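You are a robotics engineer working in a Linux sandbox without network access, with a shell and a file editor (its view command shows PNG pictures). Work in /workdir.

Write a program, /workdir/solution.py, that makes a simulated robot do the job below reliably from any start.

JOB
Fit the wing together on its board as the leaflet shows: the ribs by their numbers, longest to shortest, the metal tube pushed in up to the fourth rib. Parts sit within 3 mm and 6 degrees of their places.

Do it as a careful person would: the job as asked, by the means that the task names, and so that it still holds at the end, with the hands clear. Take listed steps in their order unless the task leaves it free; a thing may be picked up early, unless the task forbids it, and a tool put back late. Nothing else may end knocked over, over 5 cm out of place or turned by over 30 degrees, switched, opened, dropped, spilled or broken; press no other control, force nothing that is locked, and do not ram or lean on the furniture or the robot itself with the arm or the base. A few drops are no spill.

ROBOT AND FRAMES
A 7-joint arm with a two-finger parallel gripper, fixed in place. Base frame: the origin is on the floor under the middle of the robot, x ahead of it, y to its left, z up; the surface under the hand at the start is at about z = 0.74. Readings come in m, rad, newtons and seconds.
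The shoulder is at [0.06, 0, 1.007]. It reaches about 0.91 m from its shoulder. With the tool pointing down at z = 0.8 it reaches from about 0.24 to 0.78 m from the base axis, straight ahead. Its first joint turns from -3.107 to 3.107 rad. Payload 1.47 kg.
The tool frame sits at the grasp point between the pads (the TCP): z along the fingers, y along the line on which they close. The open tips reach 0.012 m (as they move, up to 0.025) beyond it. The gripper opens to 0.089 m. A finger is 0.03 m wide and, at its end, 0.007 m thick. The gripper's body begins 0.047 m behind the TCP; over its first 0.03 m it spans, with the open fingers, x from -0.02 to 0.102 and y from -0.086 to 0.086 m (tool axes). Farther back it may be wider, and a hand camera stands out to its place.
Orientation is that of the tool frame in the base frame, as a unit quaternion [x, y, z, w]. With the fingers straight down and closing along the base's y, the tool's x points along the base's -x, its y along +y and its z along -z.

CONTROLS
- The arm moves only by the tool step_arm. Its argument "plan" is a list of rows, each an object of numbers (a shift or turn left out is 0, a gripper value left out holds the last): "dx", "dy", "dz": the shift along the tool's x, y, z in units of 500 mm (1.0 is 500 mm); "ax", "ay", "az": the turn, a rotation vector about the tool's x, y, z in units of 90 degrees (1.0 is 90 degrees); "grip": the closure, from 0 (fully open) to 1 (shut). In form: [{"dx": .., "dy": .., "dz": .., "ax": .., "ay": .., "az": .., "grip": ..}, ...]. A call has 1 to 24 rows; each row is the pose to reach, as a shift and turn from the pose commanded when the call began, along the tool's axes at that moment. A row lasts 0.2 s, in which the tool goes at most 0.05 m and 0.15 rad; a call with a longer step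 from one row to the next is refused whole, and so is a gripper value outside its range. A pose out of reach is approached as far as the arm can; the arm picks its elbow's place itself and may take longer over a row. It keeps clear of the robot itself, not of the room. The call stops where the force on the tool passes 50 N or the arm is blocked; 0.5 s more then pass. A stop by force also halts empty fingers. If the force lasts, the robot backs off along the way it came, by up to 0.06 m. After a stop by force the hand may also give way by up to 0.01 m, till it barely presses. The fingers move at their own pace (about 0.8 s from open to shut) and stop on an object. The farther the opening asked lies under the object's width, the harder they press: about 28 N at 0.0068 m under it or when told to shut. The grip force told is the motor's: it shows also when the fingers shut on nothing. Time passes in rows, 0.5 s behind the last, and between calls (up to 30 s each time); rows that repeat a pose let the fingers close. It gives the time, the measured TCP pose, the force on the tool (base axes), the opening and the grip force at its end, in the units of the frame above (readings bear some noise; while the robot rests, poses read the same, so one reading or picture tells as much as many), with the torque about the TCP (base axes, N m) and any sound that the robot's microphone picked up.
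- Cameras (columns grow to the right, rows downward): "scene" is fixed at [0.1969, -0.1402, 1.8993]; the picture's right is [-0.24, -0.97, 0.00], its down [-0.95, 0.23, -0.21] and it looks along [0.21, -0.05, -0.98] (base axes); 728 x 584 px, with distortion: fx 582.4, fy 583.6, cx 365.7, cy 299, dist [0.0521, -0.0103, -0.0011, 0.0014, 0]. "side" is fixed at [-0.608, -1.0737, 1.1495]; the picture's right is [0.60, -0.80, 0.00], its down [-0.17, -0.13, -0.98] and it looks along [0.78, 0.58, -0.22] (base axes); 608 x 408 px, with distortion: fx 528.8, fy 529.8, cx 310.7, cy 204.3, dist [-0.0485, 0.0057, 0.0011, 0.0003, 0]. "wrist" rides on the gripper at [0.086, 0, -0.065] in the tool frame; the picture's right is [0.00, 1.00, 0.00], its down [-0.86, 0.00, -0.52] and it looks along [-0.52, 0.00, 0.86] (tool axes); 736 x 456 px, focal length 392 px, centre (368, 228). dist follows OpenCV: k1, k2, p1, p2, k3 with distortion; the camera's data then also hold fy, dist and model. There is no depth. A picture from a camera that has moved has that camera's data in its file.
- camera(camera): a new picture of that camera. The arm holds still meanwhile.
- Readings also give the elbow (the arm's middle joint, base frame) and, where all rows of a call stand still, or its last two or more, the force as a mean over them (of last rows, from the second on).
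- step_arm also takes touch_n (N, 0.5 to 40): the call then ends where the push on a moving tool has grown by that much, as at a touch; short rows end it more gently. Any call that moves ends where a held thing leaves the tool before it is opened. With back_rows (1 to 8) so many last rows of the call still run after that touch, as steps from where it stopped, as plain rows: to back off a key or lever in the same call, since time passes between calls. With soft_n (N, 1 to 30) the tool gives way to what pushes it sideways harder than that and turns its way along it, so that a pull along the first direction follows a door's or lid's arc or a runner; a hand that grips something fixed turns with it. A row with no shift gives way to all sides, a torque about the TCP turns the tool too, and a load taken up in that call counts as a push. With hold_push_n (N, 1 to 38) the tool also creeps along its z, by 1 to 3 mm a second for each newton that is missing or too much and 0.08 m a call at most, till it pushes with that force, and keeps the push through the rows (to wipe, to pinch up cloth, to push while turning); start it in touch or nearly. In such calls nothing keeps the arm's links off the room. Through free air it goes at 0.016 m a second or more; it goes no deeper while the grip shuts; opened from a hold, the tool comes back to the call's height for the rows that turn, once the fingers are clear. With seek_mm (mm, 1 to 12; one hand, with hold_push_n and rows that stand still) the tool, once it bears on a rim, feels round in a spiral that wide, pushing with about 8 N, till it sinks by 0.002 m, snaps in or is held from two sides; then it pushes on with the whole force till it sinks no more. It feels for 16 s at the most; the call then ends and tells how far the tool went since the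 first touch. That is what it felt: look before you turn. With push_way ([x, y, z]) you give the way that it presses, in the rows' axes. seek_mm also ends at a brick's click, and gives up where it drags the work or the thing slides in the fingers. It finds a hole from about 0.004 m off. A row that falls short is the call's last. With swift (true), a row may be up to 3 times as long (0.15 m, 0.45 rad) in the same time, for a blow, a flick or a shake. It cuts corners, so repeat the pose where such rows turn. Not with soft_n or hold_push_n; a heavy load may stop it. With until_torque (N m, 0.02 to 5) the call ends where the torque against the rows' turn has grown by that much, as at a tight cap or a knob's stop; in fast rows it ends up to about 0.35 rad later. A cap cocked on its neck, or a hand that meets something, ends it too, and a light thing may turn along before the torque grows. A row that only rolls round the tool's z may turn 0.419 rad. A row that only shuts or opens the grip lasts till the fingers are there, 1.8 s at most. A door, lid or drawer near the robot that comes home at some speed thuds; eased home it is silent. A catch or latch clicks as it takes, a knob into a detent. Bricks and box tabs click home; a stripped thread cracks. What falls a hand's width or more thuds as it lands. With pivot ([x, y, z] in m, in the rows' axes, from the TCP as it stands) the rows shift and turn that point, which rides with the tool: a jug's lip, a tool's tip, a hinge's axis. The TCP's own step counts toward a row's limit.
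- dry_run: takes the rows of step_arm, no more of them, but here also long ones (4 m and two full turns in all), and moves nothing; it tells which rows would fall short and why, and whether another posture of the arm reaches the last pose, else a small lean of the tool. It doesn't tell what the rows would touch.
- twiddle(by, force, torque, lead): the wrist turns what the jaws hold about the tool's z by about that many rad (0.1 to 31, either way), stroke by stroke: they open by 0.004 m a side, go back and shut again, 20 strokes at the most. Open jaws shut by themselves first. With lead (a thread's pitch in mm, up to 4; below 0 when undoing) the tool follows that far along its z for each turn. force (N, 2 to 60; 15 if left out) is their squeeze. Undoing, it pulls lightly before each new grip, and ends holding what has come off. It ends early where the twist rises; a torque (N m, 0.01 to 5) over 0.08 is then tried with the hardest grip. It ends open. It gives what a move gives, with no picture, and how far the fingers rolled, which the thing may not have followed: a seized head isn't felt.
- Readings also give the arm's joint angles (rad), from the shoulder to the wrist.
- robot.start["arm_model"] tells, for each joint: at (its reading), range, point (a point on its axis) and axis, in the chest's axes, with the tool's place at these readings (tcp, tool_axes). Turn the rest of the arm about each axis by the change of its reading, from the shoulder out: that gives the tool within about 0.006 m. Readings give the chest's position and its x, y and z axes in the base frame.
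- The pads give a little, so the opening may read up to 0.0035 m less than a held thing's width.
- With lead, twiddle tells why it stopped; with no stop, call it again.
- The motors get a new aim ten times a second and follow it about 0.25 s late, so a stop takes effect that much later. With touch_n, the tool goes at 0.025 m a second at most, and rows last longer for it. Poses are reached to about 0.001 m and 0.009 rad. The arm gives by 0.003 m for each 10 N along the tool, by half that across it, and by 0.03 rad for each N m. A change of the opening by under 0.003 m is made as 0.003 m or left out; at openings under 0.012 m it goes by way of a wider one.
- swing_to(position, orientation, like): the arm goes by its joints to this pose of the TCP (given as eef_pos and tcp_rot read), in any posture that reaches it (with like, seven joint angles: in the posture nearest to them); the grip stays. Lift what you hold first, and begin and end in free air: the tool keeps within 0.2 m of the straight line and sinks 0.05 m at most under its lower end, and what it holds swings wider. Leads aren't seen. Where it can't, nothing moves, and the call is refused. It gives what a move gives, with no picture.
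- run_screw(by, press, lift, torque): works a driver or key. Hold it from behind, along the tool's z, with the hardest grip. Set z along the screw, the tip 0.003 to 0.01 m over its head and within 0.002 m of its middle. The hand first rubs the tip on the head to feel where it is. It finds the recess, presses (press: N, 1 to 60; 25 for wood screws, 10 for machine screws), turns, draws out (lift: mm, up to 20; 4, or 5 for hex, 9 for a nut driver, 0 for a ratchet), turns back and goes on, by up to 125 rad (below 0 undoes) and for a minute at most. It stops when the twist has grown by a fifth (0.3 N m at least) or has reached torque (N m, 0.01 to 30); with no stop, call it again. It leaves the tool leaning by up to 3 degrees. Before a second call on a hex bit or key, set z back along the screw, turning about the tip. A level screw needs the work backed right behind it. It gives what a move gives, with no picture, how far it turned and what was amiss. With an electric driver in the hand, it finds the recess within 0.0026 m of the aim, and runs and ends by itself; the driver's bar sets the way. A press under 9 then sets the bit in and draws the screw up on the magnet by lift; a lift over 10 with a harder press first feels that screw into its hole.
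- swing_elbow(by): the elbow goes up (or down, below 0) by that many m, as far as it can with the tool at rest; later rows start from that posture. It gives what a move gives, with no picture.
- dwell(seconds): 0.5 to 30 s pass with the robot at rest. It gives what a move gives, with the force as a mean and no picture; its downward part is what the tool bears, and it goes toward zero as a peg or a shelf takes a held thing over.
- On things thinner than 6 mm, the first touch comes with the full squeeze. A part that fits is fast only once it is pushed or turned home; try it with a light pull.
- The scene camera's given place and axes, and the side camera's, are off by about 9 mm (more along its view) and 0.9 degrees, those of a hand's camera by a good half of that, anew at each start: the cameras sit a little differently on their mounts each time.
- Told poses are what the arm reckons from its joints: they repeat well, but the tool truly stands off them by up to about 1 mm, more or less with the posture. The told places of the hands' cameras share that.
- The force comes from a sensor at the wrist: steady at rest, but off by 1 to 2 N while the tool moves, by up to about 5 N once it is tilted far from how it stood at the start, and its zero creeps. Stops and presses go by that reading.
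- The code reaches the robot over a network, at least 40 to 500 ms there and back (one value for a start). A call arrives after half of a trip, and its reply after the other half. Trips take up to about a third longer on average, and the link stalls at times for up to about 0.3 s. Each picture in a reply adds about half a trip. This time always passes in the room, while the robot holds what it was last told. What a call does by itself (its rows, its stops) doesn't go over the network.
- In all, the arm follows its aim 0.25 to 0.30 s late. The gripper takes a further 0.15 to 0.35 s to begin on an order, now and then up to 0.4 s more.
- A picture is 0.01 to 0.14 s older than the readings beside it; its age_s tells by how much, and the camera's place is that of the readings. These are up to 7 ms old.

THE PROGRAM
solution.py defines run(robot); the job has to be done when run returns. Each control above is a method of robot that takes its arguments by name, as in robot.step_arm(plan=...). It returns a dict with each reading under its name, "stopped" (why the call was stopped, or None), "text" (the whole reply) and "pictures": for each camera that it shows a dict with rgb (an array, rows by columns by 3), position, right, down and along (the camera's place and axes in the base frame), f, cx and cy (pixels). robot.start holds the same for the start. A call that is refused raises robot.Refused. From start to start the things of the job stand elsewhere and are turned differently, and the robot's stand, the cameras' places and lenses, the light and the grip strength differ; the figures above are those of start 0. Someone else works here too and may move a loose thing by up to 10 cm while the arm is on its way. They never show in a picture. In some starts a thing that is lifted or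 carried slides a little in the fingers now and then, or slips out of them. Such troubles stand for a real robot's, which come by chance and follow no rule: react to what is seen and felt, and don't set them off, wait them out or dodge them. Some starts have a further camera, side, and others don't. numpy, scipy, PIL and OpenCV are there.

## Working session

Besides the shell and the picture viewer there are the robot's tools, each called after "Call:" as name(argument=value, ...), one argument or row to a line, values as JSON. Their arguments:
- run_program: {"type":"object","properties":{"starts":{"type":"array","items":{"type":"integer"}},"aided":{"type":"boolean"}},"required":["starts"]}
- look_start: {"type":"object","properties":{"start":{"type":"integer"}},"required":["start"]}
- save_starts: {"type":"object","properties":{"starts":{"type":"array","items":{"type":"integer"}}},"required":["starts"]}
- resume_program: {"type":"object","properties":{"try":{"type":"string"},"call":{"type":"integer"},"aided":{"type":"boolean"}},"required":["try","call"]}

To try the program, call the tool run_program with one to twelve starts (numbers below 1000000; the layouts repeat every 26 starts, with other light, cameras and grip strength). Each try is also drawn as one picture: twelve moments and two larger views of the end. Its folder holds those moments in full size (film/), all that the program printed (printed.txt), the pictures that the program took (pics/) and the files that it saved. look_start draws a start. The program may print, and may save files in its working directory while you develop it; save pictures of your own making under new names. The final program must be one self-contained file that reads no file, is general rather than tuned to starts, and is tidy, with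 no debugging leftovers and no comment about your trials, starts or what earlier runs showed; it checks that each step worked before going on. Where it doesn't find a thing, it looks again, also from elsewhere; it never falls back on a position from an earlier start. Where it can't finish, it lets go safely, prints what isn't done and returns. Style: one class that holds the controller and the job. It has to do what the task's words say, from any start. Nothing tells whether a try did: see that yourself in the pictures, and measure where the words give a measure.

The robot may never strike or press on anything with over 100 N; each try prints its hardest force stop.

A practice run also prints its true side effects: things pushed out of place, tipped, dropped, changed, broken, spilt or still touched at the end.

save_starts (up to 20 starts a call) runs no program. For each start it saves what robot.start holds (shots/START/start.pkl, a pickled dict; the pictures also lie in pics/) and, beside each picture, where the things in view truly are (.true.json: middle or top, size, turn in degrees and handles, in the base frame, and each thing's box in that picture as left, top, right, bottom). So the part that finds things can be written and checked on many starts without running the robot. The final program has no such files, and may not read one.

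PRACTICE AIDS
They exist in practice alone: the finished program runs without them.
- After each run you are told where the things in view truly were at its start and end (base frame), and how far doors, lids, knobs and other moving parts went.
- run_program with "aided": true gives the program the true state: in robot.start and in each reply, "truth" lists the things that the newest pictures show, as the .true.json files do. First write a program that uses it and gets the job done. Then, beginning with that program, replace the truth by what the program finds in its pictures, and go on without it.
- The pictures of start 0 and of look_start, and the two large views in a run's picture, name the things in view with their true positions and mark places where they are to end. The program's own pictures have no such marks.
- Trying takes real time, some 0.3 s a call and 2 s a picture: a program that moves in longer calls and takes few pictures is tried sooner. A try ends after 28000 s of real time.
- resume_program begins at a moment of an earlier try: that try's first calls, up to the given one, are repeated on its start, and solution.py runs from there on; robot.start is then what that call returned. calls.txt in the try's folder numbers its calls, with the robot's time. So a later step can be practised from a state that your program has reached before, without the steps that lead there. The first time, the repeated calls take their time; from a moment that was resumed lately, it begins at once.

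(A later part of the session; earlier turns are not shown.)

Call:
run_program(
  starts=[67,68,69,70,71,72,73,78,79,80,81,82],
)

```text
start 67: the program ran to its end; ended at 3484 s after 2072 calls; force stops 0; side effects: none; picture: runs/032_start67/film.png
truly, at the start (base frame, m): main spar middle [0.521, -0.407, 0.759], turned -23.0 degrees; rear spar middle [0.508, -0.436, 0.758], turned -23.0 degrees; leading edge middle [0.483, -0.494, 0.759], turned -23.0 degrees; trailing edge middle [0.468, -0.531, 0.756], turned -23.0 degrees; carbon spar middle [0.496, -0.464, 0.756], turned -23.0 degrees; joiner tube middle [0.452, -0.568, 0.756], turned -23.0 degrees; plywood rib middle [0.526, 0.323, 0.757], turned -88.0 degrees; plywood rib middle [0.529, 0.245, 0.757], turned -88.0 degrees; plywood rib middle [0.524, 0.375, 0.756], turned -88.0 degrees; plywood rib middle [0.531, 0.193, 0.756], turned -88.0 degrees; plywood rib middle [0.527, 0.297, 0.756], turned -88.0 degrees; plywood rib middle [0.525, 0.349, 0.755], turned -88.0 degrees; plywood rib middle [0.53, 0.219, 0.755], turned -88.0 degrees; plywood rib middle [0.528, 0.271, 0.754], turned -88.0 degrees; wing tip block middle [0.319, 0.259, 0.748], turned 164.0 degrees; building board middle [0.425, -0.1, 0.753], turned -90.0 degrees
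truly, at the end (base frame, m): main spar middle [0.465, -0.096, 0.767], turned -90.0 degrees; rear spar middle [0.397, -0.096, 0.766], turned -87.0 degrees; leading edge middle [0.508, -0.095, 0.767], turned -92.0 degrees; trailing edge middle [0.354, -0.095, 0.764], turned -84.0 degrees; carbon spar middle [0.485, -0.101, 0.777], turned -90.0 degrees; joiner tube middle [0.452, -0.568, 0.756], turned -23.0 degrees; plywood rib middle [0.43, 0.058, 0.773], turned -90.0 degrees; plywood rib middle [0.431, 0.014, 0.773], turned -90.0 degrees; plywood rib middle [0.432, -0.03, 0.772], turned -90.0 degrees; plywood rib middle [0.434, -0.074, 0.772], turned -90.0 degrees; plywood rib middle [0.435, -0.118, 0.772], turned -90.0 degrees; plywood rib middle [0.436, -0.162, 0.771], turned -90.0 degrees; plywood rib middle [0.438, -0.206, 0.771], turned -90.0 degrees; plywood rib middle [0.439, -0.25, 0.77], turned -90.0 degrees; wing tip block middle [0.319, 0.259, 0.748], turned 164.0 degrees; building board middle [0.425, -0.1, 0.753], turned -90.0 degrees
drops {'tube': [0.24, 0.45], 'rib 5': [0.48]}
rib 4: it slipped out of the fingers
rib 4: it had fallen over and is laid down again
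rib 5: dropped on purpose
rib 8: it slipped out of the fingers
carbon spar: the board is not where it was
carbon spar: it does not sit in its place
carbon spar: it does not sit in its place
carbon spar: it does not sit in its place
carbon spar: it does not sit in its place
carbon spar: it does not sit in its place
carbon spar: it does not sit in its place
carbon spar: it does not sit in its place
carbon spar: it does not sit in its place
carbon spar: it does not sit in its place
carbon spar: it does not sit in its place
carbon spar: it does not sit in its place
carbon spar: it does not sit in its place
carbon spar: it does not sit in its place
Stopped: the carbon spar could not be fitted.
Not done: carbon spar, tip block, tube

start 68: the program ran to its end; ended at 1224 s after 681 calls; force stops 0; side effects: none; picture: runs/032_start68/film.png
truly, at the start (base frame, m): main spar middle [0.606, 0.095, 0.759], turned 46.0 degrees; rear spar middle [0.605, 0.052, 0.759], turned 50.0 degrees; leading edge middle [0.673, 0.028, 0.759], turned 46.0 degrees; trailing edge middle [0.702, 0.0, 0.756], turned 46.0 degrees; carbon spar middle [0.65, 0.05, 0.756], turned 46.0 degrees; joiner tube middle [0.731, -0.028, 0.756], turned 46.0 degrees; plywood rib middle [0.276, 0.688, 0.757], turned -81.0 degrees; plywood rib middle [0.287, 0.611, 0.757], turned -81.0 degrees; plywood rib middle [0.268, 0.74, 0.756], turned -81.0 degrees; plywood rib middle [0.295, 0.56, 0.756], turned -81.0 degrees; plywood rib middle [0.279, 0.662, 0.756], turned -81.0 degrees; plywood rib middle [0.272, 0.714, 0.755], turned -81.0 degrees; plywood rib middle [0.291, 0.585, 0.755], turned -81.0 degrees; plywood rib middle [0.283, 0.637, 0.754], turned -81.0 degrees; wing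 tip block middle [0.163, 0.453, 0.748], turned 56.0 degrees; building board middle [0.407, 0.265, 0.753], turned -45.0 degrees
truly, at the end (base frame, m): main spar middle [0.432, 0.296, 0.767], turned -45.0 degrees; rear spar middle [0.384, 0.249, 0.766], turned -42.0 degrees; leading edge middle [0.462, 0.327, 0.767], turned -47.0 degrees; trailing edge middle [0.47, 0.14, 0.773], turned -12.0 degrees; carbon spar middle [0.65, 0.051, 0.756], turned 46.0 degrees; joiner tube middle [0.732, -0.026, 0.756], turned 46.0 degrees; plywood rib middle [0.276, 0.688, 0.757], turned -81.0 degrees; plywood rib middle [0.287, 0.611, 0.757], turned -81.0 degrees; plywood rib middle [0.268, 0.74, 0.756], turned -81.0 degrees; plywood rib middle [0.295, 0.56, 0.756], turned -81.0 degrees; plywood rib middle [0.279, 0.662, 0.756], turned -81.0 degrees; plywood rib middle [0.272, 0.714, 0.755], turned -81.0 degrees; plywood rib middle [0.291, 0.585, 0.755], turned -81.0 degrees; plywood rib middle [0.283, 0.637, 0.754], turned -81.0 degrees; wing tip block middle [0.163, 0.453, 0.748], turned 56.0 degrees; building board middle [0.407, 0.265, 0.753], turned -45.0 degrees
drops {'rib 3': [0.9], 'rib 7': [0.48], 'trailing edge': [0.77]}
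trailing edge: dropped on purpose
trailing edge: it is wedged in its rest
trailing edge: it is wedged in its rest
trailing edge: it is wedged in its rest
trailing edge: it is wedged in its rest
trailing edge: it is wedged in its rest
trailing edge: it is wedged in its rest
trailing edge: it is wedged in its rest
trailing edge: it is wedged in its rest
trailing edge: it is wedged in its rest
trailing edge: it is wedged in its rest
trailing edge: it is wedged in its rest
trailing edge: it is wedged in its rest
trailing edge: it is wedged in its rest
Stopped: the trailing edge could not be fitted.
Not done: trailing edge, rib 1, rib 2, rib 3, rib 4, rib 5, rib 6, rib 7, rib 8, carbon spar, tip block, tube

start 69: the program ran to its end; ended at 1133 s after 726 calls; force stops 0; side effects: none; picture: runs/032_start69/film.png
truly, at the start (base frame, m): main spar middle [0.525, -0.29, 0.759], turned 1.0 degrees; rear spar middle [0.526, -0.322, 0.758], turned 1.0 degrees; leading edge middle [0.526, -0.385, 0.759], turned 1.0 degrees; trailing edge middle [0.527, -0.425, 0.756], turned 1.0 degrees; carbon spar middle [0.526, -0.353, 0.756], turned 1.0 degrees; joiner tube middle [0.528, -0.466, 0.756], turned 1.0 degrees; plywood rib middle [0.618, 0.397, 0.757], turned -118.0 degrees; plywood rib middle [0.581, 0.328, 0.757], turned -118.0 degrees; plywood rib middle [0.643, 0.443, 0.756], turned -118.0 degrees; plywood rib middle [0.556, 0.283, 0.756], turned -118.0 degrees; plywood rib middle [0.605, 0.374, 0.756], turned -118.0 degrees; plywood rib middle [0.63, 0.42, 0.755], turned -118.0 degrees; plywood rib middle [0.568, 0.305, 0.755], turned -118.0 degrees; plywood rib middle [0.593, 0.351, 0.754], turned -118.0 degrees; wing tip block middle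 [0.409, 0.37, 0.748], turned -73.0 degrees; building board middle [0.425, 0.0, 0.753], turned -90.0 degrees
truly, at the end (base frame, m): main spar middle [0.465, 0.003, 0.767], turned -90.0 degrees; rear spar middle [0.397, 0.004, 0.766], turned -87.0 degrees; leading edge middle [0.507, 0.005, 0.767], turned -92.0 degrees; trailing edge middle [0.355, 0.005, 0.764], turned -84.0 degrees; carbon spar middle [0.485, 0.004, 0.777], turned -90.0 degrees; joiner tube middle [0.437, 0.113, 0.772], turned 90.0 degrees; plywood rib middle [0.429, 0.158, 0.773], turned -90.0 degrees; plywood rib middle [0.431, 0.114, 0.773], turned -90.0 degrees; plywood rib middle [0.432, 0.071, 0.772], turned -90.0 degrees; plywood rib middle [0.434, 0.026, 0.772], turned -90.0 degrees; plywood rib middle [0.435, -0.017, 0.772], turned -90.0 degrees; plywood rib middle [0.436, -0.062, 0.771], turned -90.0 degrees; plywood rib middle [0.438, -0.106, 0.771], turned -90.0 degrees; plywood rib middle [0.439, -0.15, 0.77], turned -90.0 degrees; wing tip block middle [0.439, -0.167, 0.768], turned -90.0 degrees; building board middle [0.425, 0.0, 0.753], turned -90.0 degrees
drops {'tube': [0.33, 0.22], 'rib 3': [0.8]}
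rib 3: dropped on purpose
tube: dropped on purpose
tube: the fingers did not get round it
tube: dropped on purpose
The wing is assembled.

start 70: the program ran to its end; ended at 2004 s after 1399 calls; force stops 0; side effects: none; picture: runs/032_start70/film.png
truly, at the start (base frame, m): main spar middle [0.537, -0.241, 0.759], turned 5.0 degrees; rear spar middle [0.54, -0.273, 0.758], turned 5.0 degrees; leading edge middle [0.544, -0.336, 0.759], turned 5.0 degrees; trailing edge middle [0.548, -0.376, 0.756], turned 5.0 degrees; carbon spar middle [0.541, -0.304, 0.756], turned 5.0 degrees; joiner tube middle [0.551, -0.416, 0.756], turned 5.0 degrees; plywood rib middle [0.58, 0.437, 0.757], turned -83.0 degrees; plywood rib middle [0.589, 0.36, 0.757], turned -83.0 degrees; plywood rib middle [0.574, 0.489, 0.756], turned -83.0 degrees; plywood rib middle [0.596, 0.308, 0.756], turned -83.0 degrees; plywood rib middle [0.583, 0.412, 0.756], turned -83.0 degrees; plywood rib middle [0.577, 0.463, 0.755], turned -83.0 degrees; plywood rib middle [0.593, 0.334, 0.755], turned -83.0 degrees; plywood rib middle [0.586, 0.386, 0.754], turned -83.0 degrees; wing tip block middle [0.4, 0.583, 0.748], turned -134.0 degrees; strip rest middle [0.544, -0.328, 0.748], turned -85.0 degrees
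truly, at the end (base frame, m): main spar middle [0.465, 0.054, 0.767], turned -90.0 degrees; rear spar middle [0.398, 0.054, 0.766], turned -87.0 degrees; leading edge middle [0.508, 0.055, 0.767], turned -92.0 degrees; trailing edge middle [0.354, 0.055, 0.764], turned -85.0 degrees; carbon spar middle [0.485, 0.063, 0.777], turned -90.0 degrees; joiner tube middle [0.635, -0.03, 0.744], turned -89.0 degrees; plywood rib middle [0.43, 0.209, 0.773], turned -90.0 degrees; plywood rib middle [0.431, 0.165, 0.773], turned -90.0 degrees; plywood rib middle [0.433, 0.121, 0.772], turned -90.0 degrees; plywood rib middle [0.434, 0.077, 0.772], turned -90.0 degrees; plywood rib middle [0.435, 0.033, 0.772], turned -90.0 degrees; plywood rib middle [0.437, -0.011, 0.771], turned -90.0 degrees; plywood rib middle [0.438, -0.055, 0.771], turned -90.0 degrees; plywood rib middle [0.439, -0.099, 0.77], turned -90.0 degrees; wing tip block middle [0.439, -0.117, 0.768], turned -90.0 degrees; rib rack middle [0.585, 0.4, 0.745], turned -83.0 degrees
drops {'tube': [0.66, 0.61], 'rib 1': [0.07]}
rib 1: dropped on purpose
rib 1: it had fallen over and is laid down again
trailing edge: it has left its place
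tube: dropped on purpose
tube: dropped on purpose
tube: the fingers did not get round it
tube: the fingers did not get round it
tube: the fingers did not get round it
tube: the fingers did not get round it
tube: it lay against something and is drawn away
tube: the fingers did not get round it
tube: the fingers did not get round it
tube: it is nowhere to be seen
tube: it is nowhere to be seen
tube: it is nowhere to be seen
tube: it is nowhere to be seen
tube: it is nowhere to be seen
Stopped: the tube could not be fitted.
Not done: tube

start 71: the program ran to its end; ended at 1901 s after 1310 calls; force stops 0; side effects: none; picture: runs/032_start71/film.png
truly, at the start (base frame, m): main spar middle [0.443, -0.315, 0.759], turned 3.0 degrees; rear spar middle [0.413, -0.606, 0.746], turned 152.0 degrees; leading edge middle [0.447, -0.41, 0.759], turned 3.0 degrees; trailing edge middle [0.449, -0.45, 0.756], turned 3.0 degrees; carbon spar middle [0.445, -0.378, 0.756], turned 3.0 degrees; joiner tube middle [0.45, -0.49, 0.756], turned 3.0 degrees; plywood rib middle [0.422, 0.378, 0.757], turned -80.0 degrees; plywood rib middle [0.435, 0.301, 0.757], turned -80.0 degrees; plywood rib middle [0.412, 0.429, 0.756], turned -80.0 degrees; plywood rib middle [0.444, 0.25, 0.756], turned -80.0 degrees; plywood rib middle [0.426, 0.352, 0.756], turned -80.0 degrees; plywood rib middle [0.417, 0.404, 0.755], turned -80.0 degrees; plywood rib middle [0.44, 0.276, 0.755], turned -80.0 degrees; plywood rib middle [0.431, 0.327, 0.754], turned -80.0 degrees; wing tip block middle [0.278, 0.26, 0.748], turned -154.0 degrees; strip rest middle [0.446, -0.402, 0.748], turned -87.0 degrees
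truly, at the end (base frame, m): main spar middle [0.465, -0.046, 0.767], turned -90.0 degrees; rear spar middle [0.397, -0.047, 0.766], turned -87.0 degrees; leading edge middle [0.508, -0.045, 0.767], turned -92.0 degrees; trailing edge middle [0.354, -0.045, 0.764], turned -84.0 degrees; carbon spar middle [0.485, -0.044, 0.777], turned -90.0 degrees; joiner tube middle [-0.009, -0.156, 0.05], turned -173.0 degrees; plywood rib middle [0.429, 0.109, 0.773], turned -90.0 degrees; plywood rib middle [0.431, 0.064, 0.773], turned -90.0 degrees; plywood rib middle [0.432, 0.021, 0.772], turned -90.0 degrees; plywood rib middle [0.433, -0.024, 0.772], turned -90.0 degrees; plywood rib middle [0.435, -0.067, 0.772], turned -90.0 degrees; plywood rib middle [0.436, -0.112, 0.771], turned -90.0 degrees; plywood rib middle [0.437, -0.156, 0.771], turned -90.0 degrees; plywood rib middle [0.439, -0.199, 0.77], turned -90.0 degrees; wing tip block middle [0.439, -0.216, 0.768], turned -90.0 degrees; rib rack middle [0.428, 0.339, 0.745], turned -80.0 degrees
drops {'tube': [0.54, 0.81], 'rib 3': [0.5]}
rib 3: dropped on purpose
rib 3: it had fallen over and is laid down again
tube: dropped on purpose
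tube: it is nowhere to be seen
tube: it is nowhere to be seen
tube: it is nowhere to be seen
tube: it is nowhere to be seen
tube: it is nowhere to be seen
tube: it is nowhere to be seen
tube: it is nowhere to be seen
tube: it is nowhere to be seen
tube: it is nowhere to be seen
tube: it is nowhere to be seen
tube: it is nowhere to be seen
tube: it is nowhere to be seen
tube: it is nowhere to be seen
Stopped: the tube could not be fitted.
Not done: tube

start 72: the program ran to its end; ended at 1442 s after 919 calls; force stops 0; side effects: none; picture: runs/032_start72/film.png
truly, at the start (base frame, m): main spar middle [0.496, 0.46, 0.747], turned 137.0 degrees; rear spar middle [0.827, 0.07, 0.746], turned 40.0 degrees; leading edge middle [0.624, 0.136, 0.759], turned 42.0 degrees; trailing edge middle [0.651, 0.106, 0.756], turned 42.0 degrees; carbon spar middle [0.603, 0.16, 0.756], turned 42.0 degrees; joiner tube middle [0.678, 0.076, 0.756], turned 42.0 degrees; plywood rib middle [0.109, 0.693, 0.757], turned -34.0 degrees; plywood rib middle [0.174, 0.65, 0.757], turned -34.0 degrees; plywood rib middle [0.066, 0.721, 0.756], turned -34.0 degrees; plywood rib middle [0.217, 0.621, 0.756], turned -34.0 degrees; plywood rib middle [0.131, 0.678, 0.756], turned -34.0 degrees; plywood rib middle [0.088, 0.707, 0.755], turned -34.0 degrees; plywood rib middle [0.196, 0.635, 0.755], turned -34.0 degrees; plywood rib middle [0.153, 0.664, 0.754], turned -34.0 degrees; wing tip block middle [0.068, 0.53, 0.748], turned -160.0 degrees; strip rest middle [0.619, 0.142, 0.748], turned -48.0 degrees
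truly, at the end (base frame, m): main spar middle [0.397, 0.402, 0.767], turned -45.0 degrees; rear spar middle [0.349, 0.354, 0.766], turned -42.0 degrees; leading edge middle [0.426, 0.433, 0.767], turned -47.0 degrees; trailing edge middle [0.318, 0.325, 0.764], turned -39.0 degrees; carbon spar middle [0.409, 0.418, 0.777], turned -45.0 degrees; joiner tube middle [0.301, 0.461, 0.772], turned -45.0 degrees; plywood rib middle [0.262, 0.486, 0.773], turned -45.0 degrees; plywood rib middle [0.295, 0.456, 0.773], turned -45.0 degrees; plywood rib middle [0.326, 0.426, 0.772], turned -45.0 degrees; plywood rib middle [0.359, 0.396, 0.772], turned -45.0 degrees; plywood rib middle [0.391, 0.366, 0.772], turned -45.0 degrees; plywood rib middle [0.423, 0.336, 0.771], turned -45.0 degrees; plywood rib middle [0.455, 0.306, 0.771], turned -45.0 degrees; plywood rib middle [0.487, 0.275, 0.77], turned -45.0 degrees; wing tip block middle [0.499, 0.264, 0.768], turned -45.0 degrees; building board middle [0.371, 0.371, 0.753], turned -45.0 degrees
drops {'rib 4': [0.91], 'rib 1': [0.63], 'main spar': [0.05]}
main spar: dropped on purpose
rib 1: dropped on purpose
rib 1: it does not sit in its place
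trailing edge: it has left its place
trailing edge: it is wedged in its rest
trailing edge: the fingers did not get round it
trailing edge: the fingers did not get round it
trailing edge: the fingers did not get round it
trailing edge: the fingers did not get round it
rib 4: dropped on purpose
The wing is assembled.

start 73: the program ran to its end; ended at 956 s after 589 calls; force stops 0; side effects: none; picture: runs/032_start73/film.png
truly, at the start (base frame, m): main spar middle [0.633, 0.126, 0.759], turned 40.0 degrees; rear spar middle [0.654, 0.102, 0.758], turned 40.0 degrees; leading edge middle [0.832, -0.061, 0.747], turned -115.0 degrees; trailing edge middle [0.719, 0.022, 0.756], turned 40.0 degrees; carbon spar middle [0.673, 0.077, 0.756], turned 40.0 degrees; joiner tube middle [0.745, -0.009, 0.756], turned 40.0 degrees; plywood rib middle [0.185, 0.653, 0.757], turned -49.0 degrees; plywood rib middle [0.235, 0.594, 0.757], turned -49.0 degrees; plywood rib middle [0.151, 0.692, 0.756], turned -49.0 degrees; plywood rib middle [0.269, 0.554, 0.756], turned -49.0 degrees; plywood rib middle [0.201, 0.633, 0.756], turned -49.0 degrees; plywood rib middle [0.168, 0.673, 0.755], turned -49.0 degrees; plywood rib middle [0.252, 0.574, 0.755], turned -49.0 degrees; plywood rib middle [0.218, 0.613, 0.754], turned -49.0 degrees; wing tip block middle [0.155, 0.438, 0.748], turned 158.0 degrees; building board middle [0.442, 0.301, 0.753], turned -45.0 degrees
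truly, at the end (base frame, m): main spar middle [0.468, 0.332, 0.767], turned -45.0 degrees; rear spar middle [0.42, 0.284, 0.766], turned -42.0 degrees; leading edge middle [0.834, -0.063, 0.747], turned -113.0 degrees; trailing edge middle [0.719, 0.022, 0.756], turned 40.0 degrees; carbon spar middle [0.673, 0.077, 0.756], turned 40.0 degrees; joiner tube middle [0.745, -0.009, 0.756], turned 40.0 degrees; plywood rib middle [0.185, 0.653, 0.757], turned -49.0 degrees; plywood rib middle [0.235, 0.594, 0.757], turned -49.0 degrees; plywood rib middle [0.151, 0.692, 0.756], turned -49.0 degrees; plywood rib middle [0.269, 0.554, 0.756], turned -49.0 degrees; plywood rib middle [0.201, 0.633, 0.756], turned -49.0 degrees; plywood rib middle [0.168, 0.673, 0.755], turned -49.0 degrees; plywood rib middle [0.252, 0.574, 0.755], turned -49.0 degrees; plywood rib middle [0.218, 0.613, 0.754], turned -49.0 degrees; wing tip block middle [0.155, 0.438, 0.748], turned 158.0 degrees; strip rest middle [0.688, 0.059, 0.748], turned -50.0 degrees
drops {'rib 3': [0.6], 'rib 4': [0.57], 'rear spar': [0.06]}
rear spar: dropped on purpose
leading edge: it is wedged in its rest
leading edge: it is wedged in its rest
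leading edge: the fingers did not get round it
leading edge: it is wedged in its rest
leading edge: it is wedged in its rest
leading edge: the fingers did not get round it
leading edge: it is wedged in its rest
leading edge: the fingers did not get round it
leading edge: the fingers did not get round it
leading edge: the fingers did not get round it
leading edge: it is wedged in its rest
leading edge: the fingers did not get round it
leading edge: the fingers did not get round it
leading edge: the fingers did not get round it
Stopped: the leading edge could not be fitted.
Not done: leading edge, trailing edge, rib 1, rib 2, rib 3, rib 4, rib 5, rib 6, rib 7, rib 8, carbon spar, tip block, tube

start 78: the program ran to its end; ended at 987 s after 676 calls; force stops 0; side effects: none; picture: runs/032_start78/film.png
truly, at the start (base frame, m): main spar middle [0.426, -0.401, 0.759], turned 3.0 degrees; rear spar middle [0.482, -0.715, 0.746], turned -17.0 degrees; leading edge middle [0.43, -0.496, 0.759], turned 3.0 degrees; trailing edge middle [0.432, -0.536, 0.756], turned 3.0 degrees; carbon spar middle [0.428, -0.464, 0.756], turned 3.0 degrees; joiner tube middle [0.435, -0.577, 0.756], turned 3.0 degrees; plywood rib middle [0.458, 0.239, 0.757], turned -96.0 degrees; plywood rib middle [0.45, 0.162, 0.757], turned -96.0 degrees; plywood rib middle [0.463, 0.291, 0.756], turned -96.0 degrees; plywood rib middle [0.444, 0.11, 0.756], turned -96.0 degrees; plywood rib middle [0.455, 0.213, 0.756], turned -96.0 degrees; plywood rib middle [0.461, 0.265, 0.755], turned -96.0 degrees; plywood rib middle [0.447, 0.136, 0.755], turned -96.0 degrees; plywood rib middle [0.453, 0.187, 0.754], turned -96.0 degrees; wing tip block middle [0.308, 0.217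, 0.748], turned 139.0 degrees; building board middle [0.425, -0.15, 0.753], turned -90.0 degrees
truly, at the end (base frame, m): main spar middle [0.472, -0.146, 0.767], turned -89.0 degrees; rear spar middle [0.404, -0.147, 0.766], turned -86.0 degrees; leading edge middle [0.466, -0.125, 0.778], turned 180.0 degrees; trailing edge middle [0.361, -0.147, 0.764], turned -84.0 degrees; carbon spar middle [0.428, -0.464, 0.756], turned 3.0 degrees; joiner tube middle [0.435, -0.577, 0.756], turned 3.0 degrees; plywood rib middle [0.435, 0.009, 0.773], turned -90.0 degrees; plywood rib middle [0.436, -0.035, 0.773], turned -89.0 degrees; plywood rib middle [0.438, -0.08, 0.772], turned -89.0 degrees; plywood rib middle [0.442, 0.088, 0.752], turned -97.0 degrees; plywood rib middle [0.455, 0.213, 0.756], turned -96.0 degrees; plywood rib middle [0.461, 0.265, 0.755], turned -96.0 degrees; plywood rib middle [0.447, 0.136, 0.755], turned -96.0 degrees; plywood rib middle [0.453, 0.187, 0.754], turned -96.0 degrees; wing tip block middle [0.308, 0.217, 0.748], turned 139.0 degrees; building board middle [0.432, -0.151, 0.753], turned -90.0 degrees
drops {'rib 4': [0.15], 'rib 7': [0.44], 'rear spar': [0.53]}
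rear spar: dropped on purpose
rib 4: dropped on purpose
rib 4: the fingers did not get round it
rib 4: the fingers did not get round it
rib 4: the fingers did not get round it
rib 4: the fingers did not get round it
rib 4: the fingers did not get round it
rib 4: the fingers did not get round it
rib 4: it slipped out of the fingers
rib 4: the fingers did not get round it
rib 4: the fingers did not get round it
rib 4: the fingers did not get round it
rib 4: the fingers did not get round it
rib 4: it had fallen over and is laid down again
rib 4: the fingers did not get round it
Stopped: the rib 4 could not be fitted.
Not done: rib 4, rib 5, rib 6, rib 7, rib 8, carbon spar, tip block, tube

start 79: the program ran to its end; ended at 1088 s after 724 calls; force stops 0; side effects: none; picture: runs/032_start79/film.png
truly, at the start (base frame, m): main spar middle [0.515, -0.296, 0.759], turned 1.0 degrees; rear spar middle [0.526, -0.335, 0.758], turned -5.0 degrees; leading edge middle [0.519, -0.397, 0.759], turned -5.0 degrees; trailing edge middle [0.516, -0.437, 0.756], turned -5.0 degrees; carbon spar middle [0.522, -0.365, 0.756], turned -5.0 degrees; joiner tube middle [0.512, -0.478, 0.756], turned -5.0 degrees; plywood rib middle [0.505, 0.432, 0.757], turned -97.0 degrees; plywood rib middle [0.496, 0.355, 0.757], turned -97.0 degrees; plywood rib middle [0.511, 0.484, 0.756], turned -97.0 degrees; plywood rib middle [0.489, 0.303, 0.756], turned -97.0 degrees; plywood rib middle [0.502, 0.407, 0.756], turned -97.0 degrees; plywood rib middle [0.508, 0.458, 0.755], turned -97.0 degrees; plywood rib middle [0.492, 0.329, 0.755], turned -97.0 degrees; plywood rib middle [0.499, 0.381, 0.754], turned -97.0 degrees; wing tip block middle [0.336, 0.447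, 0.748], turned -15.0 degrees; strip rest middle [0.52, -0.389, 0.748], turned -95.0 degrees
truly, at the end (base frame, m): main spar middle [0.465, 0.003, 0.767], turned -90.0 degrees; rear spar middle [0.397, 0.003, 0.766], turned -87.0 degrees; leading edge middle [0.508, 0.004, 0.767], turned -92.0 degrees; trailing edge middle [0.354, 0.005, 0.764], turned -84.0 degrees; carbon spar middle [0.485, 0.004, 0.777], turned -90.0 degrees; joiner tube middle [0.438, 0.113, 0.772], turned -90.0 degrees; plywood rib middle [0.43, 0.158, 0.773], turned -90.0 degrees; plywood rib middle [0.431, 0.114, 0.773], turned -90.0 degrees; plywood rib middle [0.432, 0.07, 0.772], turned -90.0 degrees; plywood rib middle [0.434, 0.026, 0.772], turned -90.0 degrees; plywood rib middle [0.435, -0.018, 0.772], turned -90.0 degrees; plywood rib middle [0.436, -0.062, 0.771], turned -90.0 degrees; plywood rib middle [0.438, -0.106, 0.771], turned -90.0 degrees; plywood rib middle [0.439, -0.15, 0.77], turned -90.0 degrees; wing tip block middle [0.439, -0.167, 0.768], turned -90.0 degrees; building board middle [0.425, 0.0, 0.753], turned -90.0 degrees
drops {'rib 8': [0.31], 'rib 4': [0.6], 'rear spar': [0.09]}
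rear spar: dropped on purpose
rib 4: dropped on purpose
rib 4: it had fallen over and is laid down again
rib 8: dropped on purpose
The wing is assembled.

start 80: the program ran to its end; ended at 1404 s after 1005 calls; force stops 0; side effects: none; picture: runs/032_start80/film.png
truly, at the start (base frame, m): main spar middle [0.63, 0.248, 0.759], turned 46.0 degrees; rear spar middle [0.653, 0.225, 0.758], turned 46.0 degrees; leading edge middle [0.701, 0.009, 0.747], turned -136.0 degrees; trailing edge middle [0.726, 0.153, 0.756], turned 46.0 degrees; carbon spar middle [0.675, 0.203, 0.756], turned 46.0 degrees; joiner tube middle [0.756, 0.125, 0.756], turned 46.0 degrees; plywood rib middle [0.058, 0.679, 0.757], turned -27.0 degrees; plywood rib middle [0.127, 0.643, 0.757], turned -27.0 degrees; plywood rib middle [0.011, 0.702, 0.756], turned -27.0 degrees; plywood rib middle [0.174, 0.62, 0.756], turned -27.0 degrees; plywood rib middle [0.081, 0.667, 0.756], turned -27.0 degrees; plywood rib middle [0.034, 0.69, 0.755], turned -27.0 degrees; plywood rib middle [0.15, 0.632, 0.755], turned -27.0 degrees; plywood rib middle [0.104, 0.655, 0.754], turned -27.0 degrees; wing tip block middle [0.039, 0.52, 0.748], turned -117.0 degrees; building board middle [0.371, 0.371, 0.753], turned -45.0 degrees
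truly, at the end (base frame, m): main spar middle [0.397, 0.402, 0.767], turned -45.0 degrees; rear spar middle [0.349, 0.354, 0.766], turned -42.0 degrees; leading edge middle [0.426, 0.434, 0.767], turned -47.0 degrees; trailing edge middle [0.317, 0.325, 0.764], turned -39.0 degrees; carbon spar middle [0.411, 0.417, 0.777], turned -45.0 degrees; joiner tube middle [0.301, 0.461, 0.772], turned 135.0 degrees; plywood rib middle [0.263, 0.487, 0.773], turned -45.0 degrees; plywood rib middle [0.295, 0.457, 0.773], turned -45.0 degrees; plywood rib middle [0.327, 0.427, 0.772], turned -45.0 degrees; plywood rib middle [0.359, 0.396, 0.772], turned -45.0 degrees; plywood rib middle [0.391, 0.366, 0.772], turned -45.0 degrees; plywood rib middle [0.423, 0.336, 0.771], turned -45.0 degrees; plywood rib middle [0.455, 0.306, 0.771], turned -45.0 degrees; plywood rib middle [0.487, 0.276, 0.77], turned -45.0 degrees; wing tip block middle [0.499, 0.264, 0.768], turned -45.0 degrees; building board middle [0.371, 0.371, 0.753], turned -45.0 degrees
drops {'tube': [0.67, 0.18], 'rib 8': [0.55]}
leading edge: the fingers did not get round it
rib 8: dropped on purpose
rib 8: the fingers did not get round it
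rib 8: the fingers did not get round it
rib 8: the fingers did not get round it
rib 8: the fingers did not get round it
rib 8: the fingers did not get round it
rib 8: the fingers did not get round it
rib 8: the fingers did not get round it
rib 8: the fingers did not get round it
rib 8: the fingers did not get round it
rib 8: it had fallen over and is laid down again
tube: dropped on purpose
tube: dropped on purpose
The wing is assembled.

start 81: the program ran to its end; ended at 1106 s after 728 calls; force stops 0; side effects: none; picture: runs/032_start81/film.png
truly, at the start (base frame, m): main spar middle [0.596, 0.234, 0.759], turned 50.0 degrees; rear spar middle [0.774, -0.032, 0.746], turned -148.0 degrees; leading edge middle [0.669, 0.172, 0.759], turned 50.0 degrees; trailing edge middle [0.7, 0.147, 0.756], turned 50.0 degrees; carbon spar middle [0.644, 0.193, 0.756], turned 50.0 degrees; joiner tube middle [0.731, 0.121, 0.756], turned 50.0 degrees; plywood rib middle [0.152, 0.721, 0.757], turned -68.0 degrees; plywood rib middle [0.181, 0.649, 0.757], turned -68.0 degrees; plywood rib middle [0.133, 0.77, 0.756], turned -68.0 degrees; plywood rib middle [0.2, 0.601, 0.756], turned -68.0 degrees; plywood rib middle [0.162, 0.697, 0.756], turned -68.0 degrees; plywood rib middle [0.143, 0.745, 0.755], turned -68.0 degrees; plywood rib middle [0.191, 0.625, 0.755], turned -68.0 degrees; plywood rib middle [0.171, 0.673, 0.754], turned -68.0 degrees; wing tip block middle [0.09, 0.497, 0.748], turned 163.0 degrees; rib rack middle [0.167, 0.685, 0.745], turned -68.0 degrees
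truly, at the end (base frame, m): main spar middle [0.4, 0.405, 0.767], turned -46.0 degrees; rear spar middle [0.351, 0.359, 0.766], turned -43.0 degrees; leading edge middle [0.43, 0.436, 0.767], turned -48.0 degrees; trailing edge middle [0.32, 0.329, 0.764], turned -40.0 degrees; carbon spar middle [0.646, 0.194, 0.756], turned 50.0 degrees; joiner tube middle [0.731, 0.121, 0.756], turned 50.0 degrees; plywood rib middle [0.266, 0.492, 0.773], turned -47.0 degrees; plywood rib middle [0.298, 0.461, 0.773], turned -47.0 degrees; plywood rib middle [0.329, 0.43, 0.773], turned -47.0 degrees; plywood rib middle [0.361, 0.4, 0.772], turned -47.0 degrees; plywood rib middle [0.394, 0.368, 0.775], turned -45.0 degrees; plywood rib middle [0.141, 0.746, 0.755], turned -69.0 degrees; plywood rib middle [0.189, 0.625, 0.755], turned -68.0 degrees; plywood rib middle [0.17, 0.674, 0.754], turned -69.0 degrees; wing tip block middle [0.09, 0.497, 0.748], turned 163.0 degrees; building board middle [0.374, 0.375, 0.753], turned -46.0 degrees
drops {'tube': [0.38, 0.08], 'rib 5': [0.56]}
rib 5: dropped on purpose
rib 5: it had fallen over and is laid down again
rib 5: the fingers did not get round it
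rib 5: the fingers did not get round it
rib 5: the fingers did not get round it
rib 5: the fingers did not get round it
rib 5: the fingers did not get round it
rib 5: the fingers did not get round it
rib 5: the fingers did not get round it
rib 5: the fingers did not get round it
rib 5: it slipped out of the fingers
rib 5: the fingers did not get round it
rib 5: it slipped out of the fingers
rib 5: the fingers did not get round it
Stopped: the rib 5 could not be fitted.
Not done: rib 5, rib 6, rib 7, rib 8, carbon spar, tip block, tube

start 82: the program ran to its end; ended at 1286 s after 756 calls; force stops 0; side effects: none; picture: runs/032_start82/film.png
truly, at the start (base frame, m): main spar middle [0.661, 0.213, 0.759], turned 48.0 degrees; rear spar middle [0.685, 0.192, 0.758], turned 48.0 degrees; leading edge middle [0.731, 0.149, 0.759], turned 48.0 degrees; trailing edge middle [0.761, 0.123, 0.756], turned 48.0 degrees; carbon spar middle [0.707, 0.17, 0.756], turned 48.0 degrees; joiner tube middle [0.792, 0.096, 0.756], turned 48.0 degrees; plywood rib middle [0.17, 0.645, 0.757], turned -28.0 degrees; plywood rib middle [0.239, 0.608, 0.757], turned -28.0 degrees; plywood rib middle [0.124, 0.67, 0.756], turned -28.0 degrees; plywood rib middle [0.285, 0.584, 0.756], turned -28.0 degrees; plywood rib middle [0.193, 0.633, 0.756], turned -28.0 degrees; plywood rib middle [0.147, 0.658, 0.755], turned -28.0 degrees; plywood rib middle [0.262, 0.596, 0.755], turned -28.0 degrees; plywood rib middle [0.216, 0.621, 0.754], turned -28.0 degrees; wing tip block middle [0.02, 0.763, 0.748], turned 153.0 degrees; building board middle [0.407, 0.336, 0.753], turned -45.0 degrees
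truly, at the end (base frame, m): main spar middle [0.432, 0.366, 0.767], turned -45.0 degrees; rear spar middle [0.384, 0.318, 0.766], turned -42.0 degrees; leading edge middle [0.461, 0.397, 0.767], turned -48.0 degrees; trailing edge middle [0.352, 0.289, 0.764], turned -40.0 degrees; carbon spar middle [0.444, 0.381, 0.777], turned -45.0 degrees; joiner tube middle [0.335, 0.425, 0.772], turned -45.0 degrees; plywood rib middle [0.298, 0.451, 0.773], turned -45.0 degrees; plywood rib middle [0.33, 0.421, 0.773], turned -45.0 degrees; plywood rib middle [0.361, 0.391, 0.772], turned -45.0 degrees; plywood rib middle [0.393, 0.36, 0.772], turned -45.0 degrees; plywood rib middle [0.425, 0.33, 0.772], turned -45.0 degrees; plywood rib middle [0.457, 0.3, 0.771], turned -45.0 degrees; plywood rib middle [0.489, 0.269, 0.771], turned -45.0 degrees; plywood rib middle [0.521, 0.239, 0.77], turned -45.0 degrees; wing tip block middle [0.533, 0.227, 0.768], turned -45.0 degrees; building board middle [0.406, 0.335, 0.753], turned -45.0 degrees
drops {'rib 5': [0.71], 'rib 3': [0.59], 'rear spar': [0.37]}
rear spar: dropped on purpose
rib 3: dropped on purpose
rib 5: dropped on purpose
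rib 5: it had fallen over and is laid down again
The wing is assembled.
```

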